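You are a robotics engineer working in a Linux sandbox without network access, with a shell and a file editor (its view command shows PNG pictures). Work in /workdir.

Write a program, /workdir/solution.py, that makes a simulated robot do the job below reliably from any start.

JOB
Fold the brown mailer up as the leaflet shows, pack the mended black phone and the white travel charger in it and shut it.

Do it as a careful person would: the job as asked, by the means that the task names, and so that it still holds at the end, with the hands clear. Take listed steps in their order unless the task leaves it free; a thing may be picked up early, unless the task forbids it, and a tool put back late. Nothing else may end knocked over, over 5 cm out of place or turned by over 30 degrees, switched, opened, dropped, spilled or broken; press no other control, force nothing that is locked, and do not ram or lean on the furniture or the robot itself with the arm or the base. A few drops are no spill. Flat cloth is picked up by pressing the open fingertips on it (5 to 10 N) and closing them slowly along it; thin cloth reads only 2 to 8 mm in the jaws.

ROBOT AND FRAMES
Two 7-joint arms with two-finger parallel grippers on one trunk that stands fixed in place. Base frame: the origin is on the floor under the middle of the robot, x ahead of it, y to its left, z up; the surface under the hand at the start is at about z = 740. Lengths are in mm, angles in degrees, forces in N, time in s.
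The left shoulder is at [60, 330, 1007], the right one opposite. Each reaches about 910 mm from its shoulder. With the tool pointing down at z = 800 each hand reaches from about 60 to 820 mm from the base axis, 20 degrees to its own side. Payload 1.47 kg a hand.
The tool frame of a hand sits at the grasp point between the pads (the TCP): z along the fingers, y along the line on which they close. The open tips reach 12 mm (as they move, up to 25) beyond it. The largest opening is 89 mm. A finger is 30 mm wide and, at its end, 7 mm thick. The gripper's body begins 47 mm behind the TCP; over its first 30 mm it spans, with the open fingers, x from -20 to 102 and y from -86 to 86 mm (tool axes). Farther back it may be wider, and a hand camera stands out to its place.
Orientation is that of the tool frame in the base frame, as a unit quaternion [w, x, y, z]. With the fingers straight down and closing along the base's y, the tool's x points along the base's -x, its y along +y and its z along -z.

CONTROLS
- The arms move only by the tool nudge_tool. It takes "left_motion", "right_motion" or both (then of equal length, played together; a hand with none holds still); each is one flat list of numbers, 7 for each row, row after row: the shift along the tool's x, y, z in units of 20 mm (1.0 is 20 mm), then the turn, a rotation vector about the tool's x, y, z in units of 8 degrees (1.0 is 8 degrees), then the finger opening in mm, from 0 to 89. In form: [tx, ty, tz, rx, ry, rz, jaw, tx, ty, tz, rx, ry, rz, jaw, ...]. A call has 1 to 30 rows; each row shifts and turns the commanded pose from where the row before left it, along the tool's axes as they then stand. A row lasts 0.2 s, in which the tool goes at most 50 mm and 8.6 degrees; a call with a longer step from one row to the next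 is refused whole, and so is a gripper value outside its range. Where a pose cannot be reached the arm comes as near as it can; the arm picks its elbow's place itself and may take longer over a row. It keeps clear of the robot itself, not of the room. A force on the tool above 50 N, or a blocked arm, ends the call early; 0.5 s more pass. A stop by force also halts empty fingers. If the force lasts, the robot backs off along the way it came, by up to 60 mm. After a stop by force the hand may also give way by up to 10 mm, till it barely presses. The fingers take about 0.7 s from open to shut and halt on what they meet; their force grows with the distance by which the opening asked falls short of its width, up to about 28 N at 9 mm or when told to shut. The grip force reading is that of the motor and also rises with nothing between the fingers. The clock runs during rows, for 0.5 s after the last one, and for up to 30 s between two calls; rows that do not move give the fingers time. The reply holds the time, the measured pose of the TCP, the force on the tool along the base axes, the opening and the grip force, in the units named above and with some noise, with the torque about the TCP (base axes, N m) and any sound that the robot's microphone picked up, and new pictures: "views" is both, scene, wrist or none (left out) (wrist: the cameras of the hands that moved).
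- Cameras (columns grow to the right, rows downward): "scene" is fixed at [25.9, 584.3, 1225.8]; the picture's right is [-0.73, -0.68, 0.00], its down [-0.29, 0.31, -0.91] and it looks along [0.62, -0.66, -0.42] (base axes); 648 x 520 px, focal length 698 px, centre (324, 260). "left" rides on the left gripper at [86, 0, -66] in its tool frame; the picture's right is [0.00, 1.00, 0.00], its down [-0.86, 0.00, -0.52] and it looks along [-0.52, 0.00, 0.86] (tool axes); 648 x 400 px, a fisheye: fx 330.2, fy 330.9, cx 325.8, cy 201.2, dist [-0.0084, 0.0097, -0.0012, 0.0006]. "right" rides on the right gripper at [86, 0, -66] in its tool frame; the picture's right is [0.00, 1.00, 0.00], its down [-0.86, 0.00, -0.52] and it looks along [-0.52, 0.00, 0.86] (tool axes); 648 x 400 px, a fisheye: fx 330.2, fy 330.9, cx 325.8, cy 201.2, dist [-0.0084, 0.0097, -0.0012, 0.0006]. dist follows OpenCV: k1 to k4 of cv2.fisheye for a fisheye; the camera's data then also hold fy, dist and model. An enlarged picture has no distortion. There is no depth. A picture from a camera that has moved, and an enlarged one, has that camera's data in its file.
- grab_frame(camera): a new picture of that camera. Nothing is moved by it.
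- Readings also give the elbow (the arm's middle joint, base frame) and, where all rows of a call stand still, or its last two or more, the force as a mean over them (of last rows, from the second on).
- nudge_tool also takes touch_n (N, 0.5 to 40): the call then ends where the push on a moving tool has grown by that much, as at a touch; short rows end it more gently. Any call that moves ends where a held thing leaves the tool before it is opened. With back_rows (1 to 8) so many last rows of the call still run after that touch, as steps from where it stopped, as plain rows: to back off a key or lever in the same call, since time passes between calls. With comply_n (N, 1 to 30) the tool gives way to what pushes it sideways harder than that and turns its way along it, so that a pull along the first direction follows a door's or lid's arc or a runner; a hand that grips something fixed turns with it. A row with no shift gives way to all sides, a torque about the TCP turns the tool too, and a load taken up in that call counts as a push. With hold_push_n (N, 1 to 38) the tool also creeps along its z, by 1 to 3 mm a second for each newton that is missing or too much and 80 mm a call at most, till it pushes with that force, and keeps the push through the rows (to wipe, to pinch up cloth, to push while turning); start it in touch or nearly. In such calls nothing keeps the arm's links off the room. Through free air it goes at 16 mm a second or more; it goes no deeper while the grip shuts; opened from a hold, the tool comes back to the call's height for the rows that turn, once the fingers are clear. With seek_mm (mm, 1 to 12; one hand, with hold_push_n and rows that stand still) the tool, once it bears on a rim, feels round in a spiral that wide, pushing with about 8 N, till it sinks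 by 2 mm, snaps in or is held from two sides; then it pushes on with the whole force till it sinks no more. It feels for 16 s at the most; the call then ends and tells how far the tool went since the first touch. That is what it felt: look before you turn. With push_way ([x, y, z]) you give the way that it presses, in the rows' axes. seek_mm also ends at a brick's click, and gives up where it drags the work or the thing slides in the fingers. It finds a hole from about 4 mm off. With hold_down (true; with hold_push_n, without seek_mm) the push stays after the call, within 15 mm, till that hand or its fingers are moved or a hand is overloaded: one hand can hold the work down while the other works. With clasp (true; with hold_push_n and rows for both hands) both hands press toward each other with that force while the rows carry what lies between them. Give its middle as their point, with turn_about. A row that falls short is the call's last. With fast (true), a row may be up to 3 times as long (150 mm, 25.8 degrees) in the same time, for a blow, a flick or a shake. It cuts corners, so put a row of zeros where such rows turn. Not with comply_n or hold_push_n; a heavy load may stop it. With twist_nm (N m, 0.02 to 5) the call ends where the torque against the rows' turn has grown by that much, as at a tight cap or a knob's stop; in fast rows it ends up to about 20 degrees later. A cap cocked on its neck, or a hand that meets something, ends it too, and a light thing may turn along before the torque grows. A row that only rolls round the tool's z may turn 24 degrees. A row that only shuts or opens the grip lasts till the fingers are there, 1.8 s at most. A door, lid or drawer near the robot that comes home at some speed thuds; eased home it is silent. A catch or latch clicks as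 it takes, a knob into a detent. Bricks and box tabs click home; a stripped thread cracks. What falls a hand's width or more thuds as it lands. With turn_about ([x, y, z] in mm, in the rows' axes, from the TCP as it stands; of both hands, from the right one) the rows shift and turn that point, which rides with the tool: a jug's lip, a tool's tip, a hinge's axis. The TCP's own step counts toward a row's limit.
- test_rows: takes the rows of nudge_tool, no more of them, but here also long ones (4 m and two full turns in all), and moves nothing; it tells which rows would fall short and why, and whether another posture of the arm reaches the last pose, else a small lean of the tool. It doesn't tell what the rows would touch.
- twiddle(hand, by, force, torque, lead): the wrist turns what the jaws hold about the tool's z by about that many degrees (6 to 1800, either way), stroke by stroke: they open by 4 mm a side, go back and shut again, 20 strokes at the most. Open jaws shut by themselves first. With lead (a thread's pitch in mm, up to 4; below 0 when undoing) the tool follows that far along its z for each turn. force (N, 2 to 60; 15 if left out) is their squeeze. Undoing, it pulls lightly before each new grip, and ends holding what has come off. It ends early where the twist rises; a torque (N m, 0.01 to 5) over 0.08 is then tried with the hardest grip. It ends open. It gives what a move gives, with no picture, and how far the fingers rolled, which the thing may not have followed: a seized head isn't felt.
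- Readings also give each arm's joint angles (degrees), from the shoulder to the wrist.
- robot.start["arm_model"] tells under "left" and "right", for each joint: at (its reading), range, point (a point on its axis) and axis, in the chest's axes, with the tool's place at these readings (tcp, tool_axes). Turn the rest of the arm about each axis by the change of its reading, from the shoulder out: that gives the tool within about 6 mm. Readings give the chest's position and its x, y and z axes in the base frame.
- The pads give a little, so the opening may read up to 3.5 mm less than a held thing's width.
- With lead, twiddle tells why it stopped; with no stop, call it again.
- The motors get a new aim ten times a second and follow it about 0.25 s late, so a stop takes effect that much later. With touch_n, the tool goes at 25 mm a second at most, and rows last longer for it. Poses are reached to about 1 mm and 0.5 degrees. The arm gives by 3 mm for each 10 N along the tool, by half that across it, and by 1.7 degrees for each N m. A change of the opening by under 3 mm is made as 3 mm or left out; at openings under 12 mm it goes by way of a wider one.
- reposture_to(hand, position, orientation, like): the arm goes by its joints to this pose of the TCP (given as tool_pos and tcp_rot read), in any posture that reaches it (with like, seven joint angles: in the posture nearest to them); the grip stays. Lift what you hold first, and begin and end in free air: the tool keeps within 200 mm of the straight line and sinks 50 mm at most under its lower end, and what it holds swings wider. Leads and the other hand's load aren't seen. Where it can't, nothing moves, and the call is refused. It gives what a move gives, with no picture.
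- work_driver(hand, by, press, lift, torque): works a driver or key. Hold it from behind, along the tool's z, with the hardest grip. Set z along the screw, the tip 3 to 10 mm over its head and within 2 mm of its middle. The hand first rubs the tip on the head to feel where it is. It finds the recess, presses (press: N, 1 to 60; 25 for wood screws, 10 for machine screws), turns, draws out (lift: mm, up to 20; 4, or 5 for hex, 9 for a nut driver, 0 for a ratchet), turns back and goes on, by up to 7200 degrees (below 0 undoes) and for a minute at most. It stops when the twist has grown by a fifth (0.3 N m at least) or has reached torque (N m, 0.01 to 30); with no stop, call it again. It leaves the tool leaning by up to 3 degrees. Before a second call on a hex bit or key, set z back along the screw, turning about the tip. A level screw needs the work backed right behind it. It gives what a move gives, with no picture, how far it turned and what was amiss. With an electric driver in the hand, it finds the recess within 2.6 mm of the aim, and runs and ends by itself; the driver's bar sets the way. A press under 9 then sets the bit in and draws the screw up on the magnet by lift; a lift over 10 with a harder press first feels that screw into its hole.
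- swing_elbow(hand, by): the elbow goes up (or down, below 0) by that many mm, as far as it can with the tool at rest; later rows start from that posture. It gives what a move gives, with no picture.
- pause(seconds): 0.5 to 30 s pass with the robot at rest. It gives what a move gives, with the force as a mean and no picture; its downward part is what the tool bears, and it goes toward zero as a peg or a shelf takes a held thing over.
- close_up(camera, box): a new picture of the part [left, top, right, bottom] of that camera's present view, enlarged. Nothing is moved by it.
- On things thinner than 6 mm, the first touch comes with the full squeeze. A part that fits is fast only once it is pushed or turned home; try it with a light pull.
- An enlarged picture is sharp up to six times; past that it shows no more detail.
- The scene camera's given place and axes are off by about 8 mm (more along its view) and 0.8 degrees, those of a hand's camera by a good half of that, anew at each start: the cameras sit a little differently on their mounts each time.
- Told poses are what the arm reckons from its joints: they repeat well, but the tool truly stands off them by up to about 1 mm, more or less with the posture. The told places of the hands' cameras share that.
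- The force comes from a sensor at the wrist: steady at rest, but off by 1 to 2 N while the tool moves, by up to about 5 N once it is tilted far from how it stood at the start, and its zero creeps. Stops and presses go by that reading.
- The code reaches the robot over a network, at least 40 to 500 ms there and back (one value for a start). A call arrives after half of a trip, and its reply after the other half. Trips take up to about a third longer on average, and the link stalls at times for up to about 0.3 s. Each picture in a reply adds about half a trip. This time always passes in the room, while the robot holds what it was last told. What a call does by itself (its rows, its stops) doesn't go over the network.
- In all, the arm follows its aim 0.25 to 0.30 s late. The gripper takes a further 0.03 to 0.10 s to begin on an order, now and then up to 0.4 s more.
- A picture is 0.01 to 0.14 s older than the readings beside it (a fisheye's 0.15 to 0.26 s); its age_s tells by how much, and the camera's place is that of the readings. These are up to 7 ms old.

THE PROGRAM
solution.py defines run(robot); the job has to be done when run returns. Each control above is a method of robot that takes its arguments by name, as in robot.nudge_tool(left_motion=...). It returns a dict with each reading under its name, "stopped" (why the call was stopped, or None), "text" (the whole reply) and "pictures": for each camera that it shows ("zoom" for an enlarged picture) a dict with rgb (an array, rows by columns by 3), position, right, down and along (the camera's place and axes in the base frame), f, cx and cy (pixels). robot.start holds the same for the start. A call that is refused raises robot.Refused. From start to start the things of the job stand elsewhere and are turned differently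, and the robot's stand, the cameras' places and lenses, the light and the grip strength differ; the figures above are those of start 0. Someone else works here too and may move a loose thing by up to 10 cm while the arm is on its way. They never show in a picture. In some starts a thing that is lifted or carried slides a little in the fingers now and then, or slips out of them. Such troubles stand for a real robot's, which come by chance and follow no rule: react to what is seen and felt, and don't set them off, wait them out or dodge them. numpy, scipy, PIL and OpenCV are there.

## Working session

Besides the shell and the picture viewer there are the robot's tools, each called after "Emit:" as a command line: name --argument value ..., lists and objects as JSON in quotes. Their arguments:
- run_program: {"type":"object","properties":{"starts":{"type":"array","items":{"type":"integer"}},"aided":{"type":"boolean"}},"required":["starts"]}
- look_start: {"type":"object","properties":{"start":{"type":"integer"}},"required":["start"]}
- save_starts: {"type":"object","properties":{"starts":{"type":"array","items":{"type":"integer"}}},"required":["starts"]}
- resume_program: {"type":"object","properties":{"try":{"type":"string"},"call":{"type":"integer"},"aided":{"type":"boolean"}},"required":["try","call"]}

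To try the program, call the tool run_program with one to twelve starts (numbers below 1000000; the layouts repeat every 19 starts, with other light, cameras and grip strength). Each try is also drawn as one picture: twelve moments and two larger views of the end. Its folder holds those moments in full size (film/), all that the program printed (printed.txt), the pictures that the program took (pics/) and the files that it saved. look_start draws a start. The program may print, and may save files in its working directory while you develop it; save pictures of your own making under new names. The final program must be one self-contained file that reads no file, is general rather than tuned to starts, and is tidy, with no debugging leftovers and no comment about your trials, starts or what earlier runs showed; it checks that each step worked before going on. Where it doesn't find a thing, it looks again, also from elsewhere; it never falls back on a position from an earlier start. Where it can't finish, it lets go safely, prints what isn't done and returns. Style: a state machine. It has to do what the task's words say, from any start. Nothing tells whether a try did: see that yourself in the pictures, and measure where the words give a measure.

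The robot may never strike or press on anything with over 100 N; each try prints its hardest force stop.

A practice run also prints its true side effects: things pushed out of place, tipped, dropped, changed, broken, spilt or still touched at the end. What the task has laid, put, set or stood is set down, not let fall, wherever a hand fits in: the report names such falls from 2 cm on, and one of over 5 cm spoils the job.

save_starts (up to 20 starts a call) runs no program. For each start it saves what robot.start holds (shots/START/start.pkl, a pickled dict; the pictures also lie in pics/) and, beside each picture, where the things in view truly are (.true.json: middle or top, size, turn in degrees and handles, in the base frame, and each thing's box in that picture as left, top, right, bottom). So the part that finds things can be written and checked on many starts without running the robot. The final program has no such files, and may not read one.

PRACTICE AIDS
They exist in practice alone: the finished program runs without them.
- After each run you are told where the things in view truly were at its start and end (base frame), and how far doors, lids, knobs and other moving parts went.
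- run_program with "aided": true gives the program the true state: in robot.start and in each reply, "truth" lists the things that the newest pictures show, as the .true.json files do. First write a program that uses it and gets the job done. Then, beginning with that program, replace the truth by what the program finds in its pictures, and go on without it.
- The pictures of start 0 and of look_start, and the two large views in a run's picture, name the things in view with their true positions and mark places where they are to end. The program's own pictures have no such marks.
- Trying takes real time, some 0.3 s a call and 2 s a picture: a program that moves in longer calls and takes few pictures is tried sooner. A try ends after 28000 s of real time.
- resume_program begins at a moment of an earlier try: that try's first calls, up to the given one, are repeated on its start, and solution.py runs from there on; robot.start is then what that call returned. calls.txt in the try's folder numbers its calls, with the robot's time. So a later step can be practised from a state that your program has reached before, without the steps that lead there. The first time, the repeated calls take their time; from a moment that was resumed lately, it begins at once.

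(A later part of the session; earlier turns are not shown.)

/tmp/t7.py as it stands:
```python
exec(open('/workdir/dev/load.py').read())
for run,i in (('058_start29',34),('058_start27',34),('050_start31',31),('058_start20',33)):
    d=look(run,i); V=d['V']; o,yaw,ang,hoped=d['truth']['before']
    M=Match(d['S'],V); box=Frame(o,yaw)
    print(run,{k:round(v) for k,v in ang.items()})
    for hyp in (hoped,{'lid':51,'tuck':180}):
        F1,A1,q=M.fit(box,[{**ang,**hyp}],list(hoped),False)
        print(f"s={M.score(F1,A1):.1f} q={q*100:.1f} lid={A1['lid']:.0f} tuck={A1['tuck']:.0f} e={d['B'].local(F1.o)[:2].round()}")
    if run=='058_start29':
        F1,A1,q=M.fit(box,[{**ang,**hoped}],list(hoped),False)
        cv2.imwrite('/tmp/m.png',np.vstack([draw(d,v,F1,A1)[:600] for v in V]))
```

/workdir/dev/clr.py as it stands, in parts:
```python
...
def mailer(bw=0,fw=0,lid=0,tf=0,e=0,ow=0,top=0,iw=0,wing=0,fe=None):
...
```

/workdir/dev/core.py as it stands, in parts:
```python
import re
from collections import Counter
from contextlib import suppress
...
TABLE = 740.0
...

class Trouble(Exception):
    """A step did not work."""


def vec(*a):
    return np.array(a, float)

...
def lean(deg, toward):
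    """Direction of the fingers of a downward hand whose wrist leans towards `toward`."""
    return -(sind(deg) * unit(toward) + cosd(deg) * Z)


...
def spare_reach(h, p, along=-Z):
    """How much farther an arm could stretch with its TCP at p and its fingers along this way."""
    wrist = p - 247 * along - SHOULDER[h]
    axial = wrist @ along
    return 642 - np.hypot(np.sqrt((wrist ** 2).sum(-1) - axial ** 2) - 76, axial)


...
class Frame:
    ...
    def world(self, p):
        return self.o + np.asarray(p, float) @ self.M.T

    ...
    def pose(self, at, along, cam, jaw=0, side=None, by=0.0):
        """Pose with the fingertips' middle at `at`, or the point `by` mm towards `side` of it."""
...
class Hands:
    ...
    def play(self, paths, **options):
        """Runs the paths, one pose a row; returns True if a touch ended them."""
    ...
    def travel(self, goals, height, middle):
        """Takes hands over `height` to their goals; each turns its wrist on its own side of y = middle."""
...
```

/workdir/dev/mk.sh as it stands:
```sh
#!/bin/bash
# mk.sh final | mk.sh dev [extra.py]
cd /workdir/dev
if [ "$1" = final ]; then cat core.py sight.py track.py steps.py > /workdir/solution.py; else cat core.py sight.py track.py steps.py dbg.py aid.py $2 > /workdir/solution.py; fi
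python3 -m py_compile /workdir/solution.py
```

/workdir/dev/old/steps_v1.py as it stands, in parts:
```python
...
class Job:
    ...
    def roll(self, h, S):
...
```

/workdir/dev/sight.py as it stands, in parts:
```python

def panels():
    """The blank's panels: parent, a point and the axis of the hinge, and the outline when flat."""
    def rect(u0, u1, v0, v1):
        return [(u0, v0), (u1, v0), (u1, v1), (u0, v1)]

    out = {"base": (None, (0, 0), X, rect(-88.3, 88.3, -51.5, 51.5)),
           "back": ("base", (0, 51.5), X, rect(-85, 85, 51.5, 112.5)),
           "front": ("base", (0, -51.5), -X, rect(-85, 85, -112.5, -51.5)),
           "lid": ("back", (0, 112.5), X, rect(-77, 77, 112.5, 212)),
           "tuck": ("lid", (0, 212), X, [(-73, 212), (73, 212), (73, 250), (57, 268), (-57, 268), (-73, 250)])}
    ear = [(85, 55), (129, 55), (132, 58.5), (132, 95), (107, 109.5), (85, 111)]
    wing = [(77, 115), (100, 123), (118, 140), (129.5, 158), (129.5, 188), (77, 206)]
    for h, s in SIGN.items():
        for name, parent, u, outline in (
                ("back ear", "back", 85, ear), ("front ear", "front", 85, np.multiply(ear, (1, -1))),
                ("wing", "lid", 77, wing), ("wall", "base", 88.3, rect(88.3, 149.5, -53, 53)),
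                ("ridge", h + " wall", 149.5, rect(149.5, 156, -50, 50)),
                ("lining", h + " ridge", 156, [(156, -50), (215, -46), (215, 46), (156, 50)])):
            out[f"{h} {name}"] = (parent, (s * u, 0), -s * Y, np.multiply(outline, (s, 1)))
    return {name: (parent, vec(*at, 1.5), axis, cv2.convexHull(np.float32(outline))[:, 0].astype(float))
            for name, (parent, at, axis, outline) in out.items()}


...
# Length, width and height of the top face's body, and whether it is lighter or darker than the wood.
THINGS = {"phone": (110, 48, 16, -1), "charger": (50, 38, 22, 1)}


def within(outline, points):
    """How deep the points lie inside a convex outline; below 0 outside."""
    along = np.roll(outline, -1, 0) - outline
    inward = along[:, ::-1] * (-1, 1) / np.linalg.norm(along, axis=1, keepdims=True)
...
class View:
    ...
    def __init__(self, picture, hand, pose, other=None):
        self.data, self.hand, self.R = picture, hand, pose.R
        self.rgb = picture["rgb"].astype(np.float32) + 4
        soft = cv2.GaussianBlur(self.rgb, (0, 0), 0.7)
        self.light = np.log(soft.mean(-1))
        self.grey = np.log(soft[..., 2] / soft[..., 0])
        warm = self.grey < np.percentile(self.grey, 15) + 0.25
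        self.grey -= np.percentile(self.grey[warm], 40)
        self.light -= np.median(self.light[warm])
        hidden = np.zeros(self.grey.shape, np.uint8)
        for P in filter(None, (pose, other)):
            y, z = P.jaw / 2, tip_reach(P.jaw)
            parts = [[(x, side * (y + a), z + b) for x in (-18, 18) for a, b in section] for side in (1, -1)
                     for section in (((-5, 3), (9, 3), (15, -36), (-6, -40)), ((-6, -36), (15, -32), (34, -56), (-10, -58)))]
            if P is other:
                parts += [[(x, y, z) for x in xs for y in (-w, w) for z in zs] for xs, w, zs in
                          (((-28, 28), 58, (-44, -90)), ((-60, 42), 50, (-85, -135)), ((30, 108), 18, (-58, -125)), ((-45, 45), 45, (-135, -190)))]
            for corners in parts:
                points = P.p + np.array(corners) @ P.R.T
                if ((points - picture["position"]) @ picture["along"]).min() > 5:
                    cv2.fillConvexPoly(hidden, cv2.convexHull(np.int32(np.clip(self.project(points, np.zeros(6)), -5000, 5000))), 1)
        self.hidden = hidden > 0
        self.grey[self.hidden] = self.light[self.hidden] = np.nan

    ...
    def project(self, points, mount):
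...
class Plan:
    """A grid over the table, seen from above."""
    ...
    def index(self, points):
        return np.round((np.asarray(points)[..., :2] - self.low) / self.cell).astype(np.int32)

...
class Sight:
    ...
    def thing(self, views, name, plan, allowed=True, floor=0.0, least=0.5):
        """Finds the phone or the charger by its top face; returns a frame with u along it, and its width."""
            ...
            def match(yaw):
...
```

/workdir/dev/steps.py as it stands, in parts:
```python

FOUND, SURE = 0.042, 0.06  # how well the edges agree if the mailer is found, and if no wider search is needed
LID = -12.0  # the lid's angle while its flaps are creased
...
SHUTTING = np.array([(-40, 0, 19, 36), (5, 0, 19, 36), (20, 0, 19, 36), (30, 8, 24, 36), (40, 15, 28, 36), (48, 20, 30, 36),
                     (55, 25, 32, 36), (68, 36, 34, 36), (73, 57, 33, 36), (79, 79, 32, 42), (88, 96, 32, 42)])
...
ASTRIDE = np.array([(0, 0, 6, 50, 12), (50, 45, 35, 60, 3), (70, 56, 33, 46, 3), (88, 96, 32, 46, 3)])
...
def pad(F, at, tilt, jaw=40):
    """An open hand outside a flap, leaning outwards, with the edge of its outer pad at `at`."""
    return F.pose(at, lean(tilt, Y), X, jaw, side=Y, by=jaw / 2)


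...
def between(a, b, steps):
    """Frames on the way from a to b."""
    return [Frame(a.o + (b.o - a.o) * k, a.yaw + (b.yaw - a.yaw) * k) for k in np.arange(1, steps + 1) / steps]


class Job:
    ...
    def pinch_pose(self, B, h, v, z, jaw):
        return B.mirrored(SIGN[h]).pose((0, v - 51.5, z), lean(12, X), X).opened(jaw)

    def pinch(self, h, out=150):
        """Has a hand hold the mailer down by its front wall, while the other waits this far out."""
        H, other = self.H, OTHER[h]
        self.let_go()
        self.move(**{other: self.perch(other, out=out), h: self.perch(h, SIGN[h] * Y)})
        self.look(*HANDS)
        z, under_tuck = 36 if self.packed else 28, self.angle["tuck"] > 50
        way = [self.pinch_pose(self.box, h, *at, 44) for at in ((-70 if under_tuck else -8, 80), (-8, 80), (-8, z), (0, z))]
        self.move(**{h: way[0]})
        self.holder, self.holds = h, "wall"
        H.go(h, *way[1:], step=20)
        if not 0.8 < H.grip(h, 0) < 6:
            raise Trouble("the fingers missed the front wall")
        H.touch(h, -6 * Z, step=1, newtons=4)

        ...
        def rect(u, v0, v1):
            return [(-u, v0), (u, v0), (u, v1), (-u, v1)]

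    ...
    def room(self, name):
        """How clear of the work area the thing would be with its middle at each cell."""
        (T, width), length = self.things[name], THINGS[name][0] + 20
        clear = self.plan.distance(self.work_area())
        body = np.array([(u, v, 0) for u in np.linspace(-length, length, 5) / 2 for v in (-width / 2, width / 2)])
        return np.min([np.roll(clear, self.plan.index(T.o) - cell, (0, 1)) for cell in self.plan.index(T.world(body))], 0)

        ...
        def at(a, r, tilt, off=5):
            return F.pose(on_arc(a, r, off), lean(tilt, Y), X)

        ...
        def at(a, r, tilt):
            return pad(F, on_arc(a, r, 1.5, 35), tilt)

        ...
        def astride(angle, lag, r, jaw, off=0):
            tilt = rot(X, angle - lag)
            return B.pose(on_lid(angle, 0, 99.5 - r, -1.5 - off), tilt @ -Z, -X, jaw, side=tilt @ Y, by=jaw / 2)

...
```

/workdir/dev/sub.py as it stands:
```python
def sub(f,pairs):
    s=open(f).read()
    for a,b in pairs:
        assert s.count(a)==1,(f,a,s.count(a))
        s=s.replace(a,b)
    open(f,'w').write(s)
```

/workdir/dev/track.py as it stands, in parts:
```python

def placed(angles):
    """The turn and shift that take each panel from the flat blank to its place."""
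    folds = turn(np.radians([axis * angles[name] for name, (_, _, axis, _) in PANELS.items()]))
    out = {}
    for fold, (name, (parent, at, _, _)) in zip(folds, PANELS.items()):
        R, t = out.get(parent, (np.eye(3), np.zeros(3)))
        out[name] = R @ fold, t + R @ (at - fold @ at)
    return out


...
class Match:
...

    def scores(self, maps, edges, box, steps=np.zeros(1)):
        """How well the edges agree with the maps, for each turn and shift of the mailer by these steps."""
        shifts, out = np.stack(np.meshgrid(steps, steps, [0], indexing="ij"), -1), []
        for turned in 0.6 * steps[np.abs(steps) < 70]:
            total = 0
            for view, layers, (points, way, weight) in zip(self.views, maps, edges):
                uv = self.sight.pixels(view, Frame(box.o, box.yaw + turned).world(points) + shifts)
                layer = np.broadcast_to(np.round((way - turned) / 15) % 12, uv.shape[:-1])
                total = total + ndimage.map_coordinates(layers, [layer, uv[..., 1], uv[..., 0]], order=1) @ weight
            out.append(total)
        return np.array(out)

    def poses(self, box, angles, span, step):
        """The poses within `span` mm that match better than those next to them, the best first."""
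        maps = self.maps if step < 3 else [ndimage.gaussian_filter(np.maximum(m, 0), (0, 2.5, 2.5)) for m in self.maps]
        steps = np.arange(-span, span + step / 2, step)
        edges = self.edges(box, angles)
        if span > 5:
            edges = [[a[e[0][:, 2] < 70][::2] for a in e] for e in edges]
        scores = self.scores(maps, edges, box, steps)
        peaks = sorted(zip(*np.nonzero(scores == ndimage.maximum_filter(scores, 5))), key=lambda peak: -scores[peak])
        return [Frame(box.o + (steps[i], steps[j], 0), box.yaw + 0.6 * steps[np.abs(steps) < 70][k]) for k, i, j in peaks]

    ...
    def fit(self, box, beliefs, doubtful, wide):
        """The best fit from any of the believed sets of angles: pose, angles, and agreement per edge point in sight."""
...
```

View /workdir/runs/059_start36/film.png

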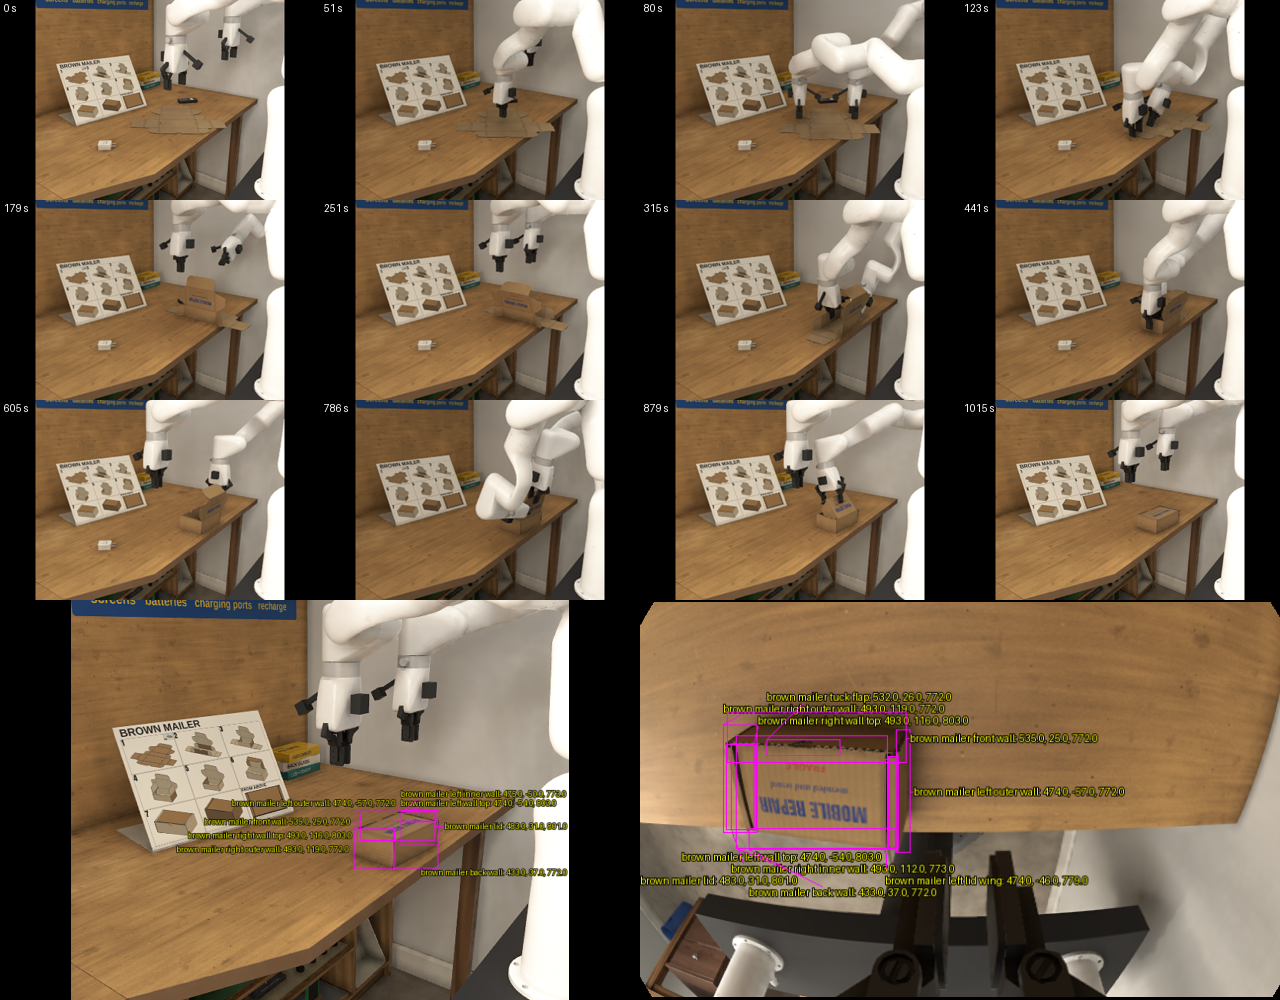

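```bash
cd /workdir/dev; awk 'length>120 {print FILENAME":"FNR": "length": "$0}' core.py sight.py track.py steps.py
```

```text
sight.py:71: 125:                      for section in (((-5, 3), (9, 3), (15, -36), (-6, -40)), ((-6, -36), (15, -32), (34, -56), (-10, -58)))]
sight.py:74: 147:                           (((-28, 28), 58, (-44, -90)), ((-60, 42), 50, (-85, -135)), ((30, 108), 18, (-58, -125)), ((-45, 45), 45, (-135, -190)))]
sight.py:78: 132:                     cv2.fillConvexPoly(hidden, cv2.convexHull(np.int32(np.clip(self.project(points, np.zeros(6)), -5000, 5000))), 1)
track.py:99: 122:         return [Frame(box.o + (steps[i], steps[j], 0), box.yaw + 0.6 * steps[np.abs(steps) < 70][k]) for k, i, j in peaks]
steps.py:15: 124: SHUTTING = np.array([(-40, 0, 19, 36), (5, 0, 19, 36), (20, 0, 19, 36), (30, 8, 24, 36), (40, 15, 28, 36), (48, 20, 30, 36),
steps.py:111: 135:             box, angle, agreement = max((box, angle, agreement), match.fit(start, beliefs, doubtful, not flat), key=lambda fit: fit[2])
steps.py:131: 131:                 self.things[name] = self.sight.thing(views, name, Plan(last - 180, last + 180, 3), least=0.65) or self.things[name]
steps.py:157: 124:         way = [self.pinch_pose(self.box, h, *at, 44) for at in ((-70 if under_tuck else -8, 80), (-8, 80), (-8, z), (0, z))]
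steps.py:267: 127:         self.things = {name: self.sight.thing(views, name, self.plan, ndimage.binary_fill_holes(self.bare)) for name in THINGS}
steps.py:300: 139:             shapes += [(F, r) for F in frames for r in (rect(218, -53, 53), rect(132, -113, 113), rect(150, 105, 220), rect(75, 200, 268))]
steps.py:357: 122:         return np.min([np.roll(clear, self.plan.index(T.o) - cell, (0, 1)) for cell in self.plan.index(T.world(body))], 0)
steps.py:371: 149:             lacking = (20 - self.room(name), (115 - free) / 4, 30 - spare_reach(h, self.plan.at(TABLE + 25)), self.plan.xy[..., 0] - self.edge - 370)
steps.py:427: 139:         H.travel({"left": pad(tuck, (0, 64, 40), 9), "right": B.pose((0, 150, 40), lean(35, -Y), X)}, TABLE + 100, B.world((0, 120, 0))[1])
steps.py:483: 126:         H.play({"left": [self.pinch_pose(F, "left", 0, z, 0) for F in between(B, goal, int(abs(goal.yaw - B.yaw) / 5) + 10)]})
steps.py:515: 122:         """Stands a side wall up, creases its ridge so that this gives before the lining does, and rolls the lining in."""
steps.py:630: 122:         near, first = (astride(lid, *[np.interp(lid, rows[:, 0], c) for c in rows.T[1:]]) for rows in (ASTRIDE, SHUTTING))
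```

```bash
cd /workdir/dev; mkdir -p old/059; cp core.py sight.py track.py steps.py old/059/; python3 - <<'EOF'
from sub import sub
sub('core.py',[('import re\n','''"""Folds a mailer up from its flat blank, packs a phone and a charger in it and shuts it.

The work is a state machine. Each state does one fold or move and then looks at the mailer with the hands' cameras;
the next state is the first piece of work that the mailer, as seen, still needs. Lengths are in mm, angles in degrees.
"""
import re
'''),
('''class Trouble(Exception):
    """A step did not work."""

''','''class Trouble(Exception):
    """A step did not work."""


# Geometry and motion
'''),
])
sub('sight.py',[
('''def panels():''','''# Finding the blank and the things

def panels():'''),
('''THINGS = {"phone": (110, 48, 16, -1), "charger": (50, 38, 22, 1)}
''','''THINGS = {"phone": (110, 48, 16, -1), "charger": (50, 38, 22, 1)}
# What hides the view: sections of a finger from its pad and tip, and blocks of the gripper (x, half width, z).
FINGER = (((-5, 3), (9, 3), (15, -36), (-6, -40)), ((-6, -36), (15, -32), (34, -56), (-10, -58)))
GRIPPER = (((-28, 28), 58, (-44, -90)), ((-60, 42), 50, (-85, -135)), ((30, 108), 18, (-58, -125)),
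           ((-45, 45), 45, (-135, -190)))
'''),
('''            parts = [[(x, side * (y + a), z + b) for x in (-18, 18) for a, b in section] for side in (1, -1)
                     for section in (((-5, 3), (9, 3), (15, -36), (-6, -40)), ((-6, -36), (15, -32), (34, -56), (-10, -58)))]
            if P is other:
                parts += [[(x, y, z) for x in xs for y in (-w, w) for z in zs] for xs, w, zs in
                          (((-28, 28), 58, (-44, -90)), ((-60, 42), 50, (-85, -135)), ((30, 108), 18, (-58, -125)), ((-45, 45), 45, (-135, -190)))]
''','''            parts = [[(x, side * (y + a), z + b) for x in (-18, 18) for a, b in section]
                     for side in (1, -1) for section in FINGER]
            if P is other:
                parts += [[(x, y, z) for x in xs for y in (-w, w) for z in zs] for xs, w, zs in GRIPPER]
'''),
('''                    cv2.fillConvexPoly(hidden, cv2.convexHull(np.int32(np.clip(self.project(points, np.zeros(6)), -5000, 5000))), 1)
''','''                    pixels = np.int32(np.clip(self.project(points, np.zeros(6)), -5000, 5000))
                    cv2.fillConvexPoly(hidden, cv2.convexHull(pixels), 1)
'''),
])
sub('track.py',[
('''def placed(angles):''','''# Following the mailer as it is folded

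def placed(angles):'''),
('''    def scores(self, maps, edges, box, steps=np.zeros(1)):
        """How well the edges agree with the maps, for each turn and shift of the mailer by these steps."""
''','''    def scores(self, maps, edges, box, turns=(0,), steps=(0,)):
        """How well the edges agree with the maps, for each of these turns and shifts of the mailer."""
'''),
('for turned in 0.6 * steps[np.abs(steps) < 70]:','for turned in turns:'),
('''        edges = self.edges(box, angles)
        if span > 5:''','''        turns = 0.6 * steps[np.abs(steps) < 70]
        edges = self.edges(box, angles)
        if span > 5:'''),
('scores = self.scores(maps, edges, box, steps)','scores = self.scores(maps, edges, box, turns, steps)'),
('box.yaw + 0.6 * steps[np.abs(steps) < 70][k])','box.yaw + turns[k])'),
])
sub('steps.py',[
('''FOUND, SURE = 0.042''','''# The job

FOUND, SURE = 0.042'''),
('''(30, 8, 24, 36), (40, 15, 28, 36), (48, 20, 30, 36),
                     (55, 25, 32, 36), (68, 36, 34, 36), (73, 57, 33, 36), (79, 79, 32, 42), (88, 96, 32, 42)])''','''(30, 8, 24, 36), (40, 15, 28, 36),
                     (48, 20, 30, 36), (55, 25, 32, 36), (68, 36, 34, 36), (73, 57, 33, 36), (79, 79, 32, 42),
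                     (88, 96, 32, 42)])'''),
('''            box, angle, agreement = max((box, angle, agreement), match.fit(start, beliefs, doubtful, not flat), key=lambda fit: fit[2])
''','''            wider = match.fit(start, beliefs, doubtful, not flat)
            if wider[2] > agreement:
                box, angle, agreement = wider
'''),
('''                self.things[name] = self.sight.thing(views, name, Plan(last - 180, last + 180, 3), least=0.65) or self.things[name]
''','''                seen = self.sight.thing(views, name, Plan(last - 180, last + 180, 3), least=0.65)
                self.things[name] = seen or self.things[name]
'''),
('''        z, under_tuck = 36 if self.packed else 28, self.angle["tuck"] > 50
        way = [self.pinch_pose(self.box, h, *at, 44) for at in ((-70 if under_tuck else -8, 80), (-8, 80), (-8, z), (0, z))]
''','''        z, clear_of_tuck = 36 if self.packed else 28, -70 if self.angle["tuck"] > 50 else -8
        way = [self.pinch_pose(self.box, h, *at, 44) for at in ((clear_of_tuck, 80), (-8, 80), (-8, z), (0, z))]
'''),
('''        self.things = {name: self.sight.thing(views, name, self.plan, ndimage.binary_fill_holes(self.bare)) for name in THINGS}
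''','''        top = ndimage.binary_fill_holes(self.bare)
        self.things = {name: self.sight.thing(views, name, self.plan, top) for name in THINGS}
'''),
('''            shapes += [(F, r) for F in frames for r in (rect(218, -53, 53), rect(132, -113, 113), rect(150, 105, 220), rect(75, 200, 268))]
''','''            blank = rect(218, -53, 53), rect(132, -113, 113), rect(150, 105, 220), rect(75, 200, 268)
            shapes += [(F, r) for F in frames for r in blank]
'''),
('''        return np.min([np.roll(clear, self.plan.index(T.o) - cell, (0, 1)) for cell in self.plan.index(T.world(body))], 0)
''','''        offsets = self.plan.index(T.o) - self.plan.index(T.world(body))
        return np.min([np.roll(clear, offset, (0, 1)) for offset in offsets], 0)
'''),
('''            lacking = (20 - self.room(name), (115 - free) / 4, 30 - spare_reach(h, self.plan.at(TABLE + 25)), self.plan.xy[..., 0] - self.edge - 370)
''','''            lacking = (20 - self.room(name), (115 - free) / 4, 30 - spare_reach(h, self.plan.at(TABLE + 25)),
                       self.plan.xy[..., 0] - self.edge - 370)
'''),
('''        H.travel({"left": pad(tuck, (0, 64, 40), 9), "right": B.pose((0, 150, 40), lean(35, -Y), X)}, TABLE + 100, B.world((0, 120, 0))[1])
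''','''        H.travel({"left": pad(tuck, (0, 64, 40), 9), "right": B.pose((0, 150, 40), lean(35, -Y), X)},
                 TABLE + 100, B.world((0, 120, 0))[1])
'''),
('''        H.play({"left": [self.pinch_pose(F, "left", 0, z, 0) for F in between(B, goal, int(abs(goal.yaw - B.yaw) / 5) + 10)]})
''','''        frames = between(B, goal, int(abs(goal.yaw - B.yaw) / 5) + 10)
        H.play({"left": [self.pinch_pose(F, "left", 0, z, 0) for F in frames]})
'''),
('''        """Stands a side wall up, creases its ridge so that this gives before the lining does, and rolls the lining in."""''',
 '''        """Stands a side wall up, creases its ridge so that this bends before the lining, and rolls the lining in."""'''),
('''        near, first = (astride(lid, *[np.interp(lid, rows[:, 0], c) for c in rows.T[1:]]) for rows in (ASTRIDE, SHUTTING))
''','''        near, first = (astride(lid, *[np.interp(lid, rows[:, 0], column) for column in rows.T[1:]])
                       for rows in (ASTRIDE, SHUTTING))
'''),
])
EOF
awk 'length>120 {print FILENAME":"FNR": "length": "$0}' core.py sight.py track.py steps.py; ./mk.sh final; sed -n 1,35p ../solution.py; python3 /tmp/t7.py; cat mock.py | head -60
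```

```text
"""Folds a mailer up from its flat blank, packs a phone and a charger in it and shuts it.

The work is a state machine. Each state does one fold or move and then looks at the mailer with the hands' cameras;
the next state is the first piece of work that the mailer, as seen, still needs. Lengths are in mm, angles in degrees.
"""
import re
from collections import Counter
from contextlib import suppress

import cv2
import numpy as np
from scipy import ndimage
from scipy.optimize import least_squares
from scipy.spatial import cKDTree
from scipy.spatial.transform import Rotation

X, Y, Z = np.eye(3)
TABLE = 740.0
HANDS = ("left", "right")
SIGN = {"left": 1, "right": -1}
OTHER = {"left": "right", "right": "left"}
SHOULDER = {"left": (60, 330, 1007), "right": (60, -330, 1007)}


class Trouble(Exception):
    """A step did not work."""


# Geometry and motion

def vec(*a):
    return np.array(a, float)


def unit(v):
058_start29 {'base': 0, 'back': 90, 'front': 90, 'lid': -17, 'tuck': 91, 'left back ear': 89, 'left front ear': 89, 'left wing': 90, 'left wall': 90, 'left ridge': 90, 'left lining': 90, 'right back ear': 89, 'right front ear': 89, 'right wing': 93, 'right wall': 90, 'right ridge': 90, 'right lining': 90}
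s=31.6 q=7.5 lid=92 tuck=108 e=[ 0. -2.]
s=32.9 q=6.9 lid=92 tuck=180 e=[ 0. -2.]
058_start27 {'base': 0, 'back': 90, 'front': 90, 'lid': -17, 'tuck': 93, 'left back ear': 89, 'left front ear': 89, 'left wing': 91, 'left wall': 90, 'left ridge': 90, 'left lining': 90, 'right back ear': 89, 'right front ear': 89, 'right wing': 94, 'right wall': 90, 'right ridge': 90, 'right lining': 90}
s=32.1 q=7.4 lid=92 tuck=88 e=[-0. -2.]
s=31.9 q=7.4 lid=92 tuck=107 e=[-0. -2.]
050_start31 {'base': 0, 'back': 90, 'front': 90, 'lid': -14, 'tuck': 90, 'left back ear': 89, 'left front ear': 89, 'left wing': 90, 'left wall': 89, 'left ridge': 90, 'left lining': 90, 'right back ear': 89, 'right front ear': 89, 'right wing': 95, 'right wall': 90, 'right ridge': 90, 'right lining': 90}
s=34.1 q=8.0 lid=92 tuck=109 e=[-0. -1.]
s=33.7 q=7.9 lid=92 tuck=109 e=[-0. -1.]
058_start20 {'base': 0, 'back': 90, 'front': 90, 'lid': -16, 'tuck': 91, 'left back ear': 89, 'left front ear': 89, 'left wing': 90, 'left wall': 90, 'left ridge': 90, 'left lining': 90, 'right back ear': 89, 'right front ear': 89, 'right wing': 94, 'right wall': 90, 'right ridge': 90, 'right lining': 90}
s=42.1 q=9.8 lid=92 tuck=86 e=[ 0. -2.]
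s=42.1 q=9.9 lid=92 tuck=109 e=[ 0. -2.]
# reach check of all nominal paths with perfect perception
exec(open('/workdir/dev/load.py').read()); exec(open('/workdir/dev/steps.py').read())
REC=[];STATE=['']
def margin(h,P):
    w=P.p-247*P.R[:,2]-vec(60,330*SIGN[h],1007); a=w@P.R[:,2]; rho=np.linalg.norm(w-a*P.R[:,2])
    return 649-np.hypot(rho-75.8,a)
class FH(Hands):
    def play(s,paths,**o):
        for h,p in paths.items():
            for P in p: REC.append((STATE[0],h,margin(h,P),P.tip))
            s.aim[h]=p[-1]
        return 'touch_n' in o and o['touch_n']!=5
    def reposture(s,h,to): s.play({h:[to]})
    def sync(s,h): pass
    def wait(s,t): pass
    def grip(s,h,j): s.aim[h]=s.aim[h].opened(j); return s.w
    def width(s,h): return s.w
    def force(s,h): return vec(0,0,0)
    def heard(s,*a): return True
class R_: pass
def go(s,edge=None):
    st=pickle.load(open(f'/workdir/shots/{s}/start.pkl','rb')); V,T=shot(s)
    r=R_(); r.start=st; J=Job(r); J.H=FH(r); J.H.w=3
    m=T['brown mailer']; J.box=Frame((*m['centre'][:2],TABLE),m['yaw']); J.edge=edge
    def look_(*h): J.angle.update(J.hoped); J.hoped={}
    J.look=look_
    def prise(h,F,length,u,newtons=9,angle=48):
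        J.H.go(h,pad(F,(u,length+7,7),9),pad(F,(u,length+7,0),9),pad(F,on_arc(angle,length,0,u),9)); J.H.lift({h:F.way((0,40,8))})
    J.prise=prise
    def hover(name):
        t=[v for k,v in T.items() if name in k][0]; J.things[name]=Frame((*t['centre'][:2],TABLE),t['yaw']),THINGS[name][1]; J.H.w=THINGS[name][1]
        h=J.hand_for(J.things[name][0].o); J.move(**{h:J.grasp_pose(h,*J.things[name],75,89)}); return h
    J.hover=hover
    REC.clear()
    def do(n): STATE[0]=n; J.H.w=3; getattr(J,n)()
    do('stand_back')
    k=0
    while not J.forks_fit() and np.linalg.norm(J.drag_frame().o-J.box.o)>25:
        k+=1
        if k>6: print('NO FIT',J.box.o,J.box.yaw); break
        do('drag_blank'); d=J.swing_frame(J.box.yaw,135).o-J.box.o; J.box=Frame(J.box.o+d*min(.8,50/(1e-6+np.linalg.norm(d))),J.box.yaw)
    for n in 'turn_blank raise_tuck back_wall front_wall place_box right_ears left_ears left_wall right_wall pack_phone pack_charger right_wing tuck_flap left_wing shut_lid'.split():
        do(n)
        if n.startswith('pack'): J.packed.add(n[5:])
    W={}
    for n,h,mg,t in REC:
        if mg<W.get((n,h),(25,))[0]: W[n,h]=(mg,t)
    print(s,edge,'drags',k,' | '.join(f'{n} {h[0]} {mg:.0f} {np.round(t)}' for (n,h),(mg,t) in W.items()))
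if __name__=='__main__':
    EDGE={**dict.fromkeys((3,7,8),249),**dict.fromkeys((1,12,18),299),**dict.fromkeys((2,14,17),402)}
    for s in range(19): go(s,EDGE.get(s,349))
```

```bash
cd /workdir/dev; ./mk.sh dev; mkdir -p old/060; cp core.py sight.py track.py steps.py old/060/
```

```text
(no output)
```

Emit:
run_program --starts '[38,40,43,44,45,47,50,51,52,53,54,74]' --aided true

```text
start 38: the program ran to its end; ended at 766 s after 375 calls; force stops 1, the hardest at 50 N; side effects: none; picture: runs/060_start38/film.png
truly, at the start (base frame, mm): brown mailer middle [436.0, -89.0, 741.0], turned -78.0 degrees; mended black phone middle [642.0, -356.0, 748.0], turned 71.0 degrees; brown mailer inside top [440.0, -88.0, 743.0], turned -78.0 degrees; white travel charger middle [559.0, 211.0, 751.0], turned -123.0 degrees; brown mailer left inner wall middle [396.0, 92.0, 741.0], turned to -0.0 degrees (shut 90.0, open 0.0); brown mailer left wall top middle [403.0, 60.0, 741.0], turned to -0.0 degrees (shut 90.0, open 0.0); brown mailer left outer wall middle [411.0, 27.0, 741.0], turned to -0.0 degrees (shut 90.0, open 0.0); brown mailer left back ear middle [492.0, 33.0, 741.0], turned to 0.0 degrees (shut 90.0, open 0.0); brown mailer left lid wing middle [573.0, 43.0, 741.0], turned to 0.0 degrees (shut 90.0, open 0.0); brown mailer left front ear middle [334.0, -1.0, 741.0], turned to -0.0 degrees (shut 90.0, open 0.0); brown mailer back wall middle [516.0, -71.0, 741.0], turned to -0.0 degrees (shut 90.0, open 0.0); brown mailer lid middle [595.0, -54.0, 741.0], turned to -0.0 degrees (shut 90.0, open 0.0); brown mailer front wall middle [356.0, -107.0, 741.0], turned to -0.0 degrees (shut 90.0, open 0.0); brown mailer tuck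 flap middle [670.0, -38.0, 741.0], turned to -0.0 degrees (shut 90.0, open 0.0); brown mailer right back ear middle [538.0, -177.0, 741.0], turned to 0.0 degrees (shut 90.0, open 0.0); brown mailer right lid wing middle [616.0, -151.0, 741.0], turned to 0.0 degrees (shut 90.0, open 0.0)
truly, at the end (base frame, mm): brown mailer left wall top middle [484.0, -53.0, 803.0], turned to 90.2 degrees (shut 90.0, open 0.0); brown mailer right wall top middle [478.0, 117.0, 803.0], turned to 88.4 degrees (shut 90.0, open 0.0); brown mailer left lid wing middle [483.0, -44.0, 778.0], turned to 92.3 degrees (shut 90.0, open 0.0); brown mailer right lid wing middle [477.0, 109.0, 778.0], turned to 90.1 degrees (shut 90.0, open 0.0); brown mailer left outer wall middle [485.0, -57.0, 772.0], turned to 89.5 degrees (shut 90.0, open 0.0); brown mailer right outer wall middle [478.0, 120.0, 772.0], turned to 89.5 degrees (shut 90.0, open 0.0); brown mailer left inner wall middle [484.0, -49.0, 773.0], turned to 89.1 degrees (shut 90.0, open 0.0); brown mailer right inner wall middle [478.0, 113.0, 773.0], turned to 90.9 degrees (shut 90.0, open 0.0); brown mailer lid middle [481.0, 32.0, 800.0], turned to 91.1 degrees (shut 90.0, open 0.0); brown mailer front wall middle [533.0, 34.0, 772.0], turned to 89.2 degrees (shut 90.0, open 0.0); brown mailer tuck flap middle [530.0, 34.0, 771.0], turned to 88.5 degrees (shut 90.0, open 0.0); brown mailer back wall middle [431.0, 30.0, 772.0], turned to 91.2 degrees (shut 90.0, open 0.0); mailer leaflet middle [937.0, 19.0, 873.0], turned -98.0 degrees
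truly, parts that move: brown mailer left inner wall turns from 90 (shut) to 0 (open) degrees: -0 at the start, -0.1 to 109 on the way, 89.1 at the end; brown mailer left wall top turns from 90 (shut) to 0 (open) degrees: -0 at the start, -0.4 to 99.2 on the way, 90.2 at the end; brown mailer left outer wall turns from 90 (shut) to 0 (open) degrees: -0 at the start, -0 to 90.3 on the way, 89.5 at the end; brown mailer left back ear turns from 90 (shut) to 0 (open) degrees: 0 at the start, -55.3 to 150.4 on the way, 89.5 at the end; brown mailer left lid wing turns from 90 (shut) to 0 (open) degrees: 0 at the start, 0 to 161.8 on the way, 92.3 at the end; brown mailer left front ear turns from 90 (shut) to 0 (open) degrees: -0 at the start, -8 to 155.7 on the way, 89.4 at the end; brown mailer back wall turns from 90 (shut) to 0 (open) degrees: -0 at the start, -0 to 154 on the way, 91.2 at the end; brown mailer lid turns from 90 (shut) to 0 (open) degrees: -0 at the start, -26 to 91.4 on the way, 91.1 at the end
   edge 348 [436.8 -89.3] 283 [array([ 642., -351.]), array([552., 216.])]
0 survey: 
20 clear_area: L2q19
46 turn_blank: L3q19
82 raise_tuck: slid-5.9 | L4q19 tuck=27
112 back_wall: L5q16 back=90 lid=-12 lbe=-30 rbe=-30
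   >> stopped in row 16 (left hand): the force on the tool passed its limit at 50 N (the readings are from after the stop); the commanded pose is now the measured one
[200] TROUBLE | l tip[-17.7  18.2   9.8] F[-1.6  1.2  2.7] w0.0 | r tip[38.6 15.4 41.1] F[-1.1 -1.6  4.2] w40.3
157 front_wall: slid-10.1
front_wall: stopped in row 16 (left hand): the force on the tool passed its limit at 50 N (the readings are from after the stop); the commanded pose is now the measured one
200 recover: L6q-4/14 moved[-3. 43.] front=74 lfe=-5 rfe=-4
211 place_box: L7q16 | L8q13 front=74(90)
257 right_ears: L9q13 rbe=86 rfe=87 front=77(90)
303 left_ears: L10q14 | L11q13 front=76(90) | L12q14 lbe=87 lfe=89 front=74(90)
   >> heard: click
376 left_wall: slid-5.8 | L13q11 lw=90
   >> heard: click
434 right_wall: L14q12 | L15q15 | slid-5.5 | L16q14 rw=90
   >> stopped in row 7 (right hand): the held thing left the tool; the commanded pose is now the measured one
[540] TROUBLE | l tip[150.6 -61.7 225. ] F[ 0.3 -0.1 -0.5] w14.1 | r tip[-320.6  -85.7   18.3] F[ 0.   0.2 -0.1] w0.0
515 pack_phone: L17q13
pack_phone: stopped in row 7 (right hand): the held thing left the tool; the commanded pose is now the measured one
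540 recover: L19q12
546 pack_phone: L21q13 | L22q12
581 pack_charger: L24q14 | L25q13
619 right_wing: L26q14 | L27q14 rw=92
652 tuck_flap: L28q12 tuck=91
677 left_wing: L29q10 | L30q10 | L31q11 lw=91
721 shut_lid: L32q10 | L33q9 ERR0,-3,0.1 moved[6. 1.] lid=92 tuck=89
The mailer is folded, packed and shut.

start 40: the program ran to its end; ended at 799 s after 403 calls; force stops 0; side effects: none; picture: runs/060_start40/film.png
truly, at the start (base frame, mm): brown mailer middle [613.0, -90.0, 741.0], turned -55.0 degrees; mended black phone middle [655.0, -340.0, 748.0], turned -171.0 degrees; brown mailer inside top [617.0, -87.0, 743.0], turned -55.0 degrees; white travel charger middle [640.0, 294.0, 751.0], turned -97.0 degrees; brown mailer left inner wall middle [506.0, 62.0, 741.0], turned to -0.0 degrees (shut 90.0, open 0.0); brown mailer left wall top middle [525.0, 35.0, 741.0], turned to -0.0 degrees (shut 90.0, open 0.0); brown mailer left outer wall middle [544.0, 7.0, 741.0], turned to -0.0 degrees (shut 90.0, open 0.0); brown mailer left front ear middle [485.0, -49.0, 741.0], turned to -0.0 degrees (shut 90.0, open 0.0); brown mailer left back ear middle [617.0, 45.0, 741.0], turned to 0.0 degrees (shut 90.0, open 0.0); brown mailer left lid wing middle [688.0, 85.0, 741.0], turned to 0.0 degrees (shut 90.0, open 0.0); brown mailer front wall middle [547.0, -137.0, 741.0], turned to 0.0 degrees (shut 90.0, open 0.0); brown mailer back wall middle [680.0, -42.0, 741.0], turned to -0.0 degrees (shut 90.0, open 0.0); brown mailer right front ear middle [610.0, -224.0, 741.0], turned to -0.0 degrees (shut 90.0, open 0.0); brown mailer lid middle [746.0, 5.0, 741.0], turned to -0.0 degrees (shut 90.0, open 0.0); brown mailer right outer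 wall middle [682.0, -187.0, 741.0], turned to -0.0 degrees (shut 90.0, open 0.0); brown mailer right wall top middle [702.0, -214.0, 741.0], turned to -0.0 degrees (shut 90.0, open 0.0)
truly, at the end (base frame, mm): brown mailer right wall top middle [478.0, 118.0, 803.0], turned to 88.9 degrees (shut 90.0, open 0.0); brown mailer left wall top middle [471.0, -53.0, 803.0], turned to 88.8 degrees (shut 90.0, open 0.0); brown mailer right lid wing middle [477.0, 110.0, 779.0], turned to 89.9 degrees (shut 90.0, open 0.0); brown mailer left lid wing middle [471.0, -43.0, 779.0], turned to 94.5 degrees (shut 90.0, open 0.0); brown mailer right outer wall middle [478.0, 121.0, 772.0], turned to 89.5 degrees (shut 90.0, open 0.0); brown mailer right inner wall middle [478.0, 114.0, 773.0], turned to 90.4 degrees (shut 90.0, open 0.0); brown mailer left outer wall middle [471.0, -56.0, 772.0], turned to 89.5 degrees (shut 90.0, open 0.0); brown mailer left inner wall middle [471.0, -49.0, 773.0], turned to 90.6 degrees (shut 90.0, open 0.0); brown mailer lid middle [474.0, 33.0, 801.0], turned to 90.5 degrees (shut 90.0, open 0.0); brown mailer tuck flap middle [523.0, 31.0, 772.0], turned to 89.1 degrees (shut 90.0, open 0.0); brown mailer front wall middle [526.0, 31.0, 772.0], turned to 89.2 degrees (shut 90.0, open 0.0); brown mailer back wall middle [424.0, 35.0, 772.0], turned to 91.2 degrees (shut 90.0, open 0.0)
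truly, parts that move: brown mailer left inner wall turns from 90 (shut) to 0 (open) degrees: -0 at the start, -0 to 108.8 on the way, 90.6 at the end; brown mailer left wall top turns from 90 (shut) to 0 (open) degrees: -0 at the start, -0 to 99.2 on the way, 88.8 at the end; brown mailer left outer wall turns from 90 (shut) to 0 (open) degrees: -0 at the start, -0.1 to 90.3 on the way, 89.5 at the end; brown mailer left front ear turns from 90 (shut) to 0 (open) degrees: -0 at the start, -50.2 to 152.4 on the way, 89.4 at the end; brown mailer left back ear turns from 90 (shut) to 0 (open) degrees: 0 at the start, -50.9 to 149.5 on the way, 89.5 at the end; brown mailer left lid wing turns from 90 (shut) to 0 (open) degrees: 0 at the start, 0 to 165.6 on the way, 94.5 at the end; brown mailer front wall turns from 90 (shut) to 0 (open) degrees: 0 at the start, 0 to 152.5 on the way, 89.2 at the end; brown mailer back wall turns from 90 (shut) to 0 (open) degrees: -0 at the start, -0 to 152.7 on the way, 91.2 at the end
   >> ELBOW [67.0, -473.1, 1267.9]
   >> ELBOW [67.0, -473.1, 1267.9]
   >> ELBOW [66.7, -471.9, 1267.8]
   edge 396 [613.  -89.4] 305 [array([ 651., -339.]), array([633., 294.])]
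0 survey: 
[36] TROUBLE | l tip[-226.3   94.8  225.9] F[ 0.2  0.1 -0.1] w13.6 | r tip[ 227.4 -111.9   16.3] F[-0.2 -0.3  0.6] w77.5
22 clear_area: 
clear_area: the fingers met the phone from above
36 recover: L2q17
42 clear_area: L4q18
65 clear_area: L6q17
84 drag_blank: L7q-6/17 moved[-47.  19.]
102 drag_blank: L8q-6/18 moved[-47.  19.]
121 turn_blank: L9q18 moved[-6.  1.]
156 raise_tuck: slid-6.8 | L10q17 tuck=30
185 back_wall: L11q14 back=90 lid=-11 lbe=-26 rbe=-29
229 front_wall: slid-7.4 | L12q14 front=90 lfe=-26 rfe=-28
294 place_box: L13q18 | L14q13
329 right_ears: L15q14 rbe=86 rfe=87
374 left_ears: L16q15 | L17q16 | L18q14 lbe=86 lfe=90
   >> heard: click
443 left_wall: slid-5.9 | L19q12 lw=90
   >> heard: click
498 right_wall: L20q12 | L21q15 | slid-5.9 | L22q13 rw=90
574 pack_phone: L23q13 | L25q14 | L26q12
623 pack_charger: L28q13 | L29q12
657 right_wing: L30q13 | L31q11 rw=94
688 tuck_flap: L32q13 tuck=89
713 left_wing: L33q11 | L34q11 | L35q13 lw=91
755 shut_lid: L36q11 | L37q11 lid=92 tuck=108(89)
The mailer is folded, packed and shut.

start 43: the program ran to its end; ended at 774 s after 370 calls; force stops 0; side effects: none; picture: runs/060_start43/film.png
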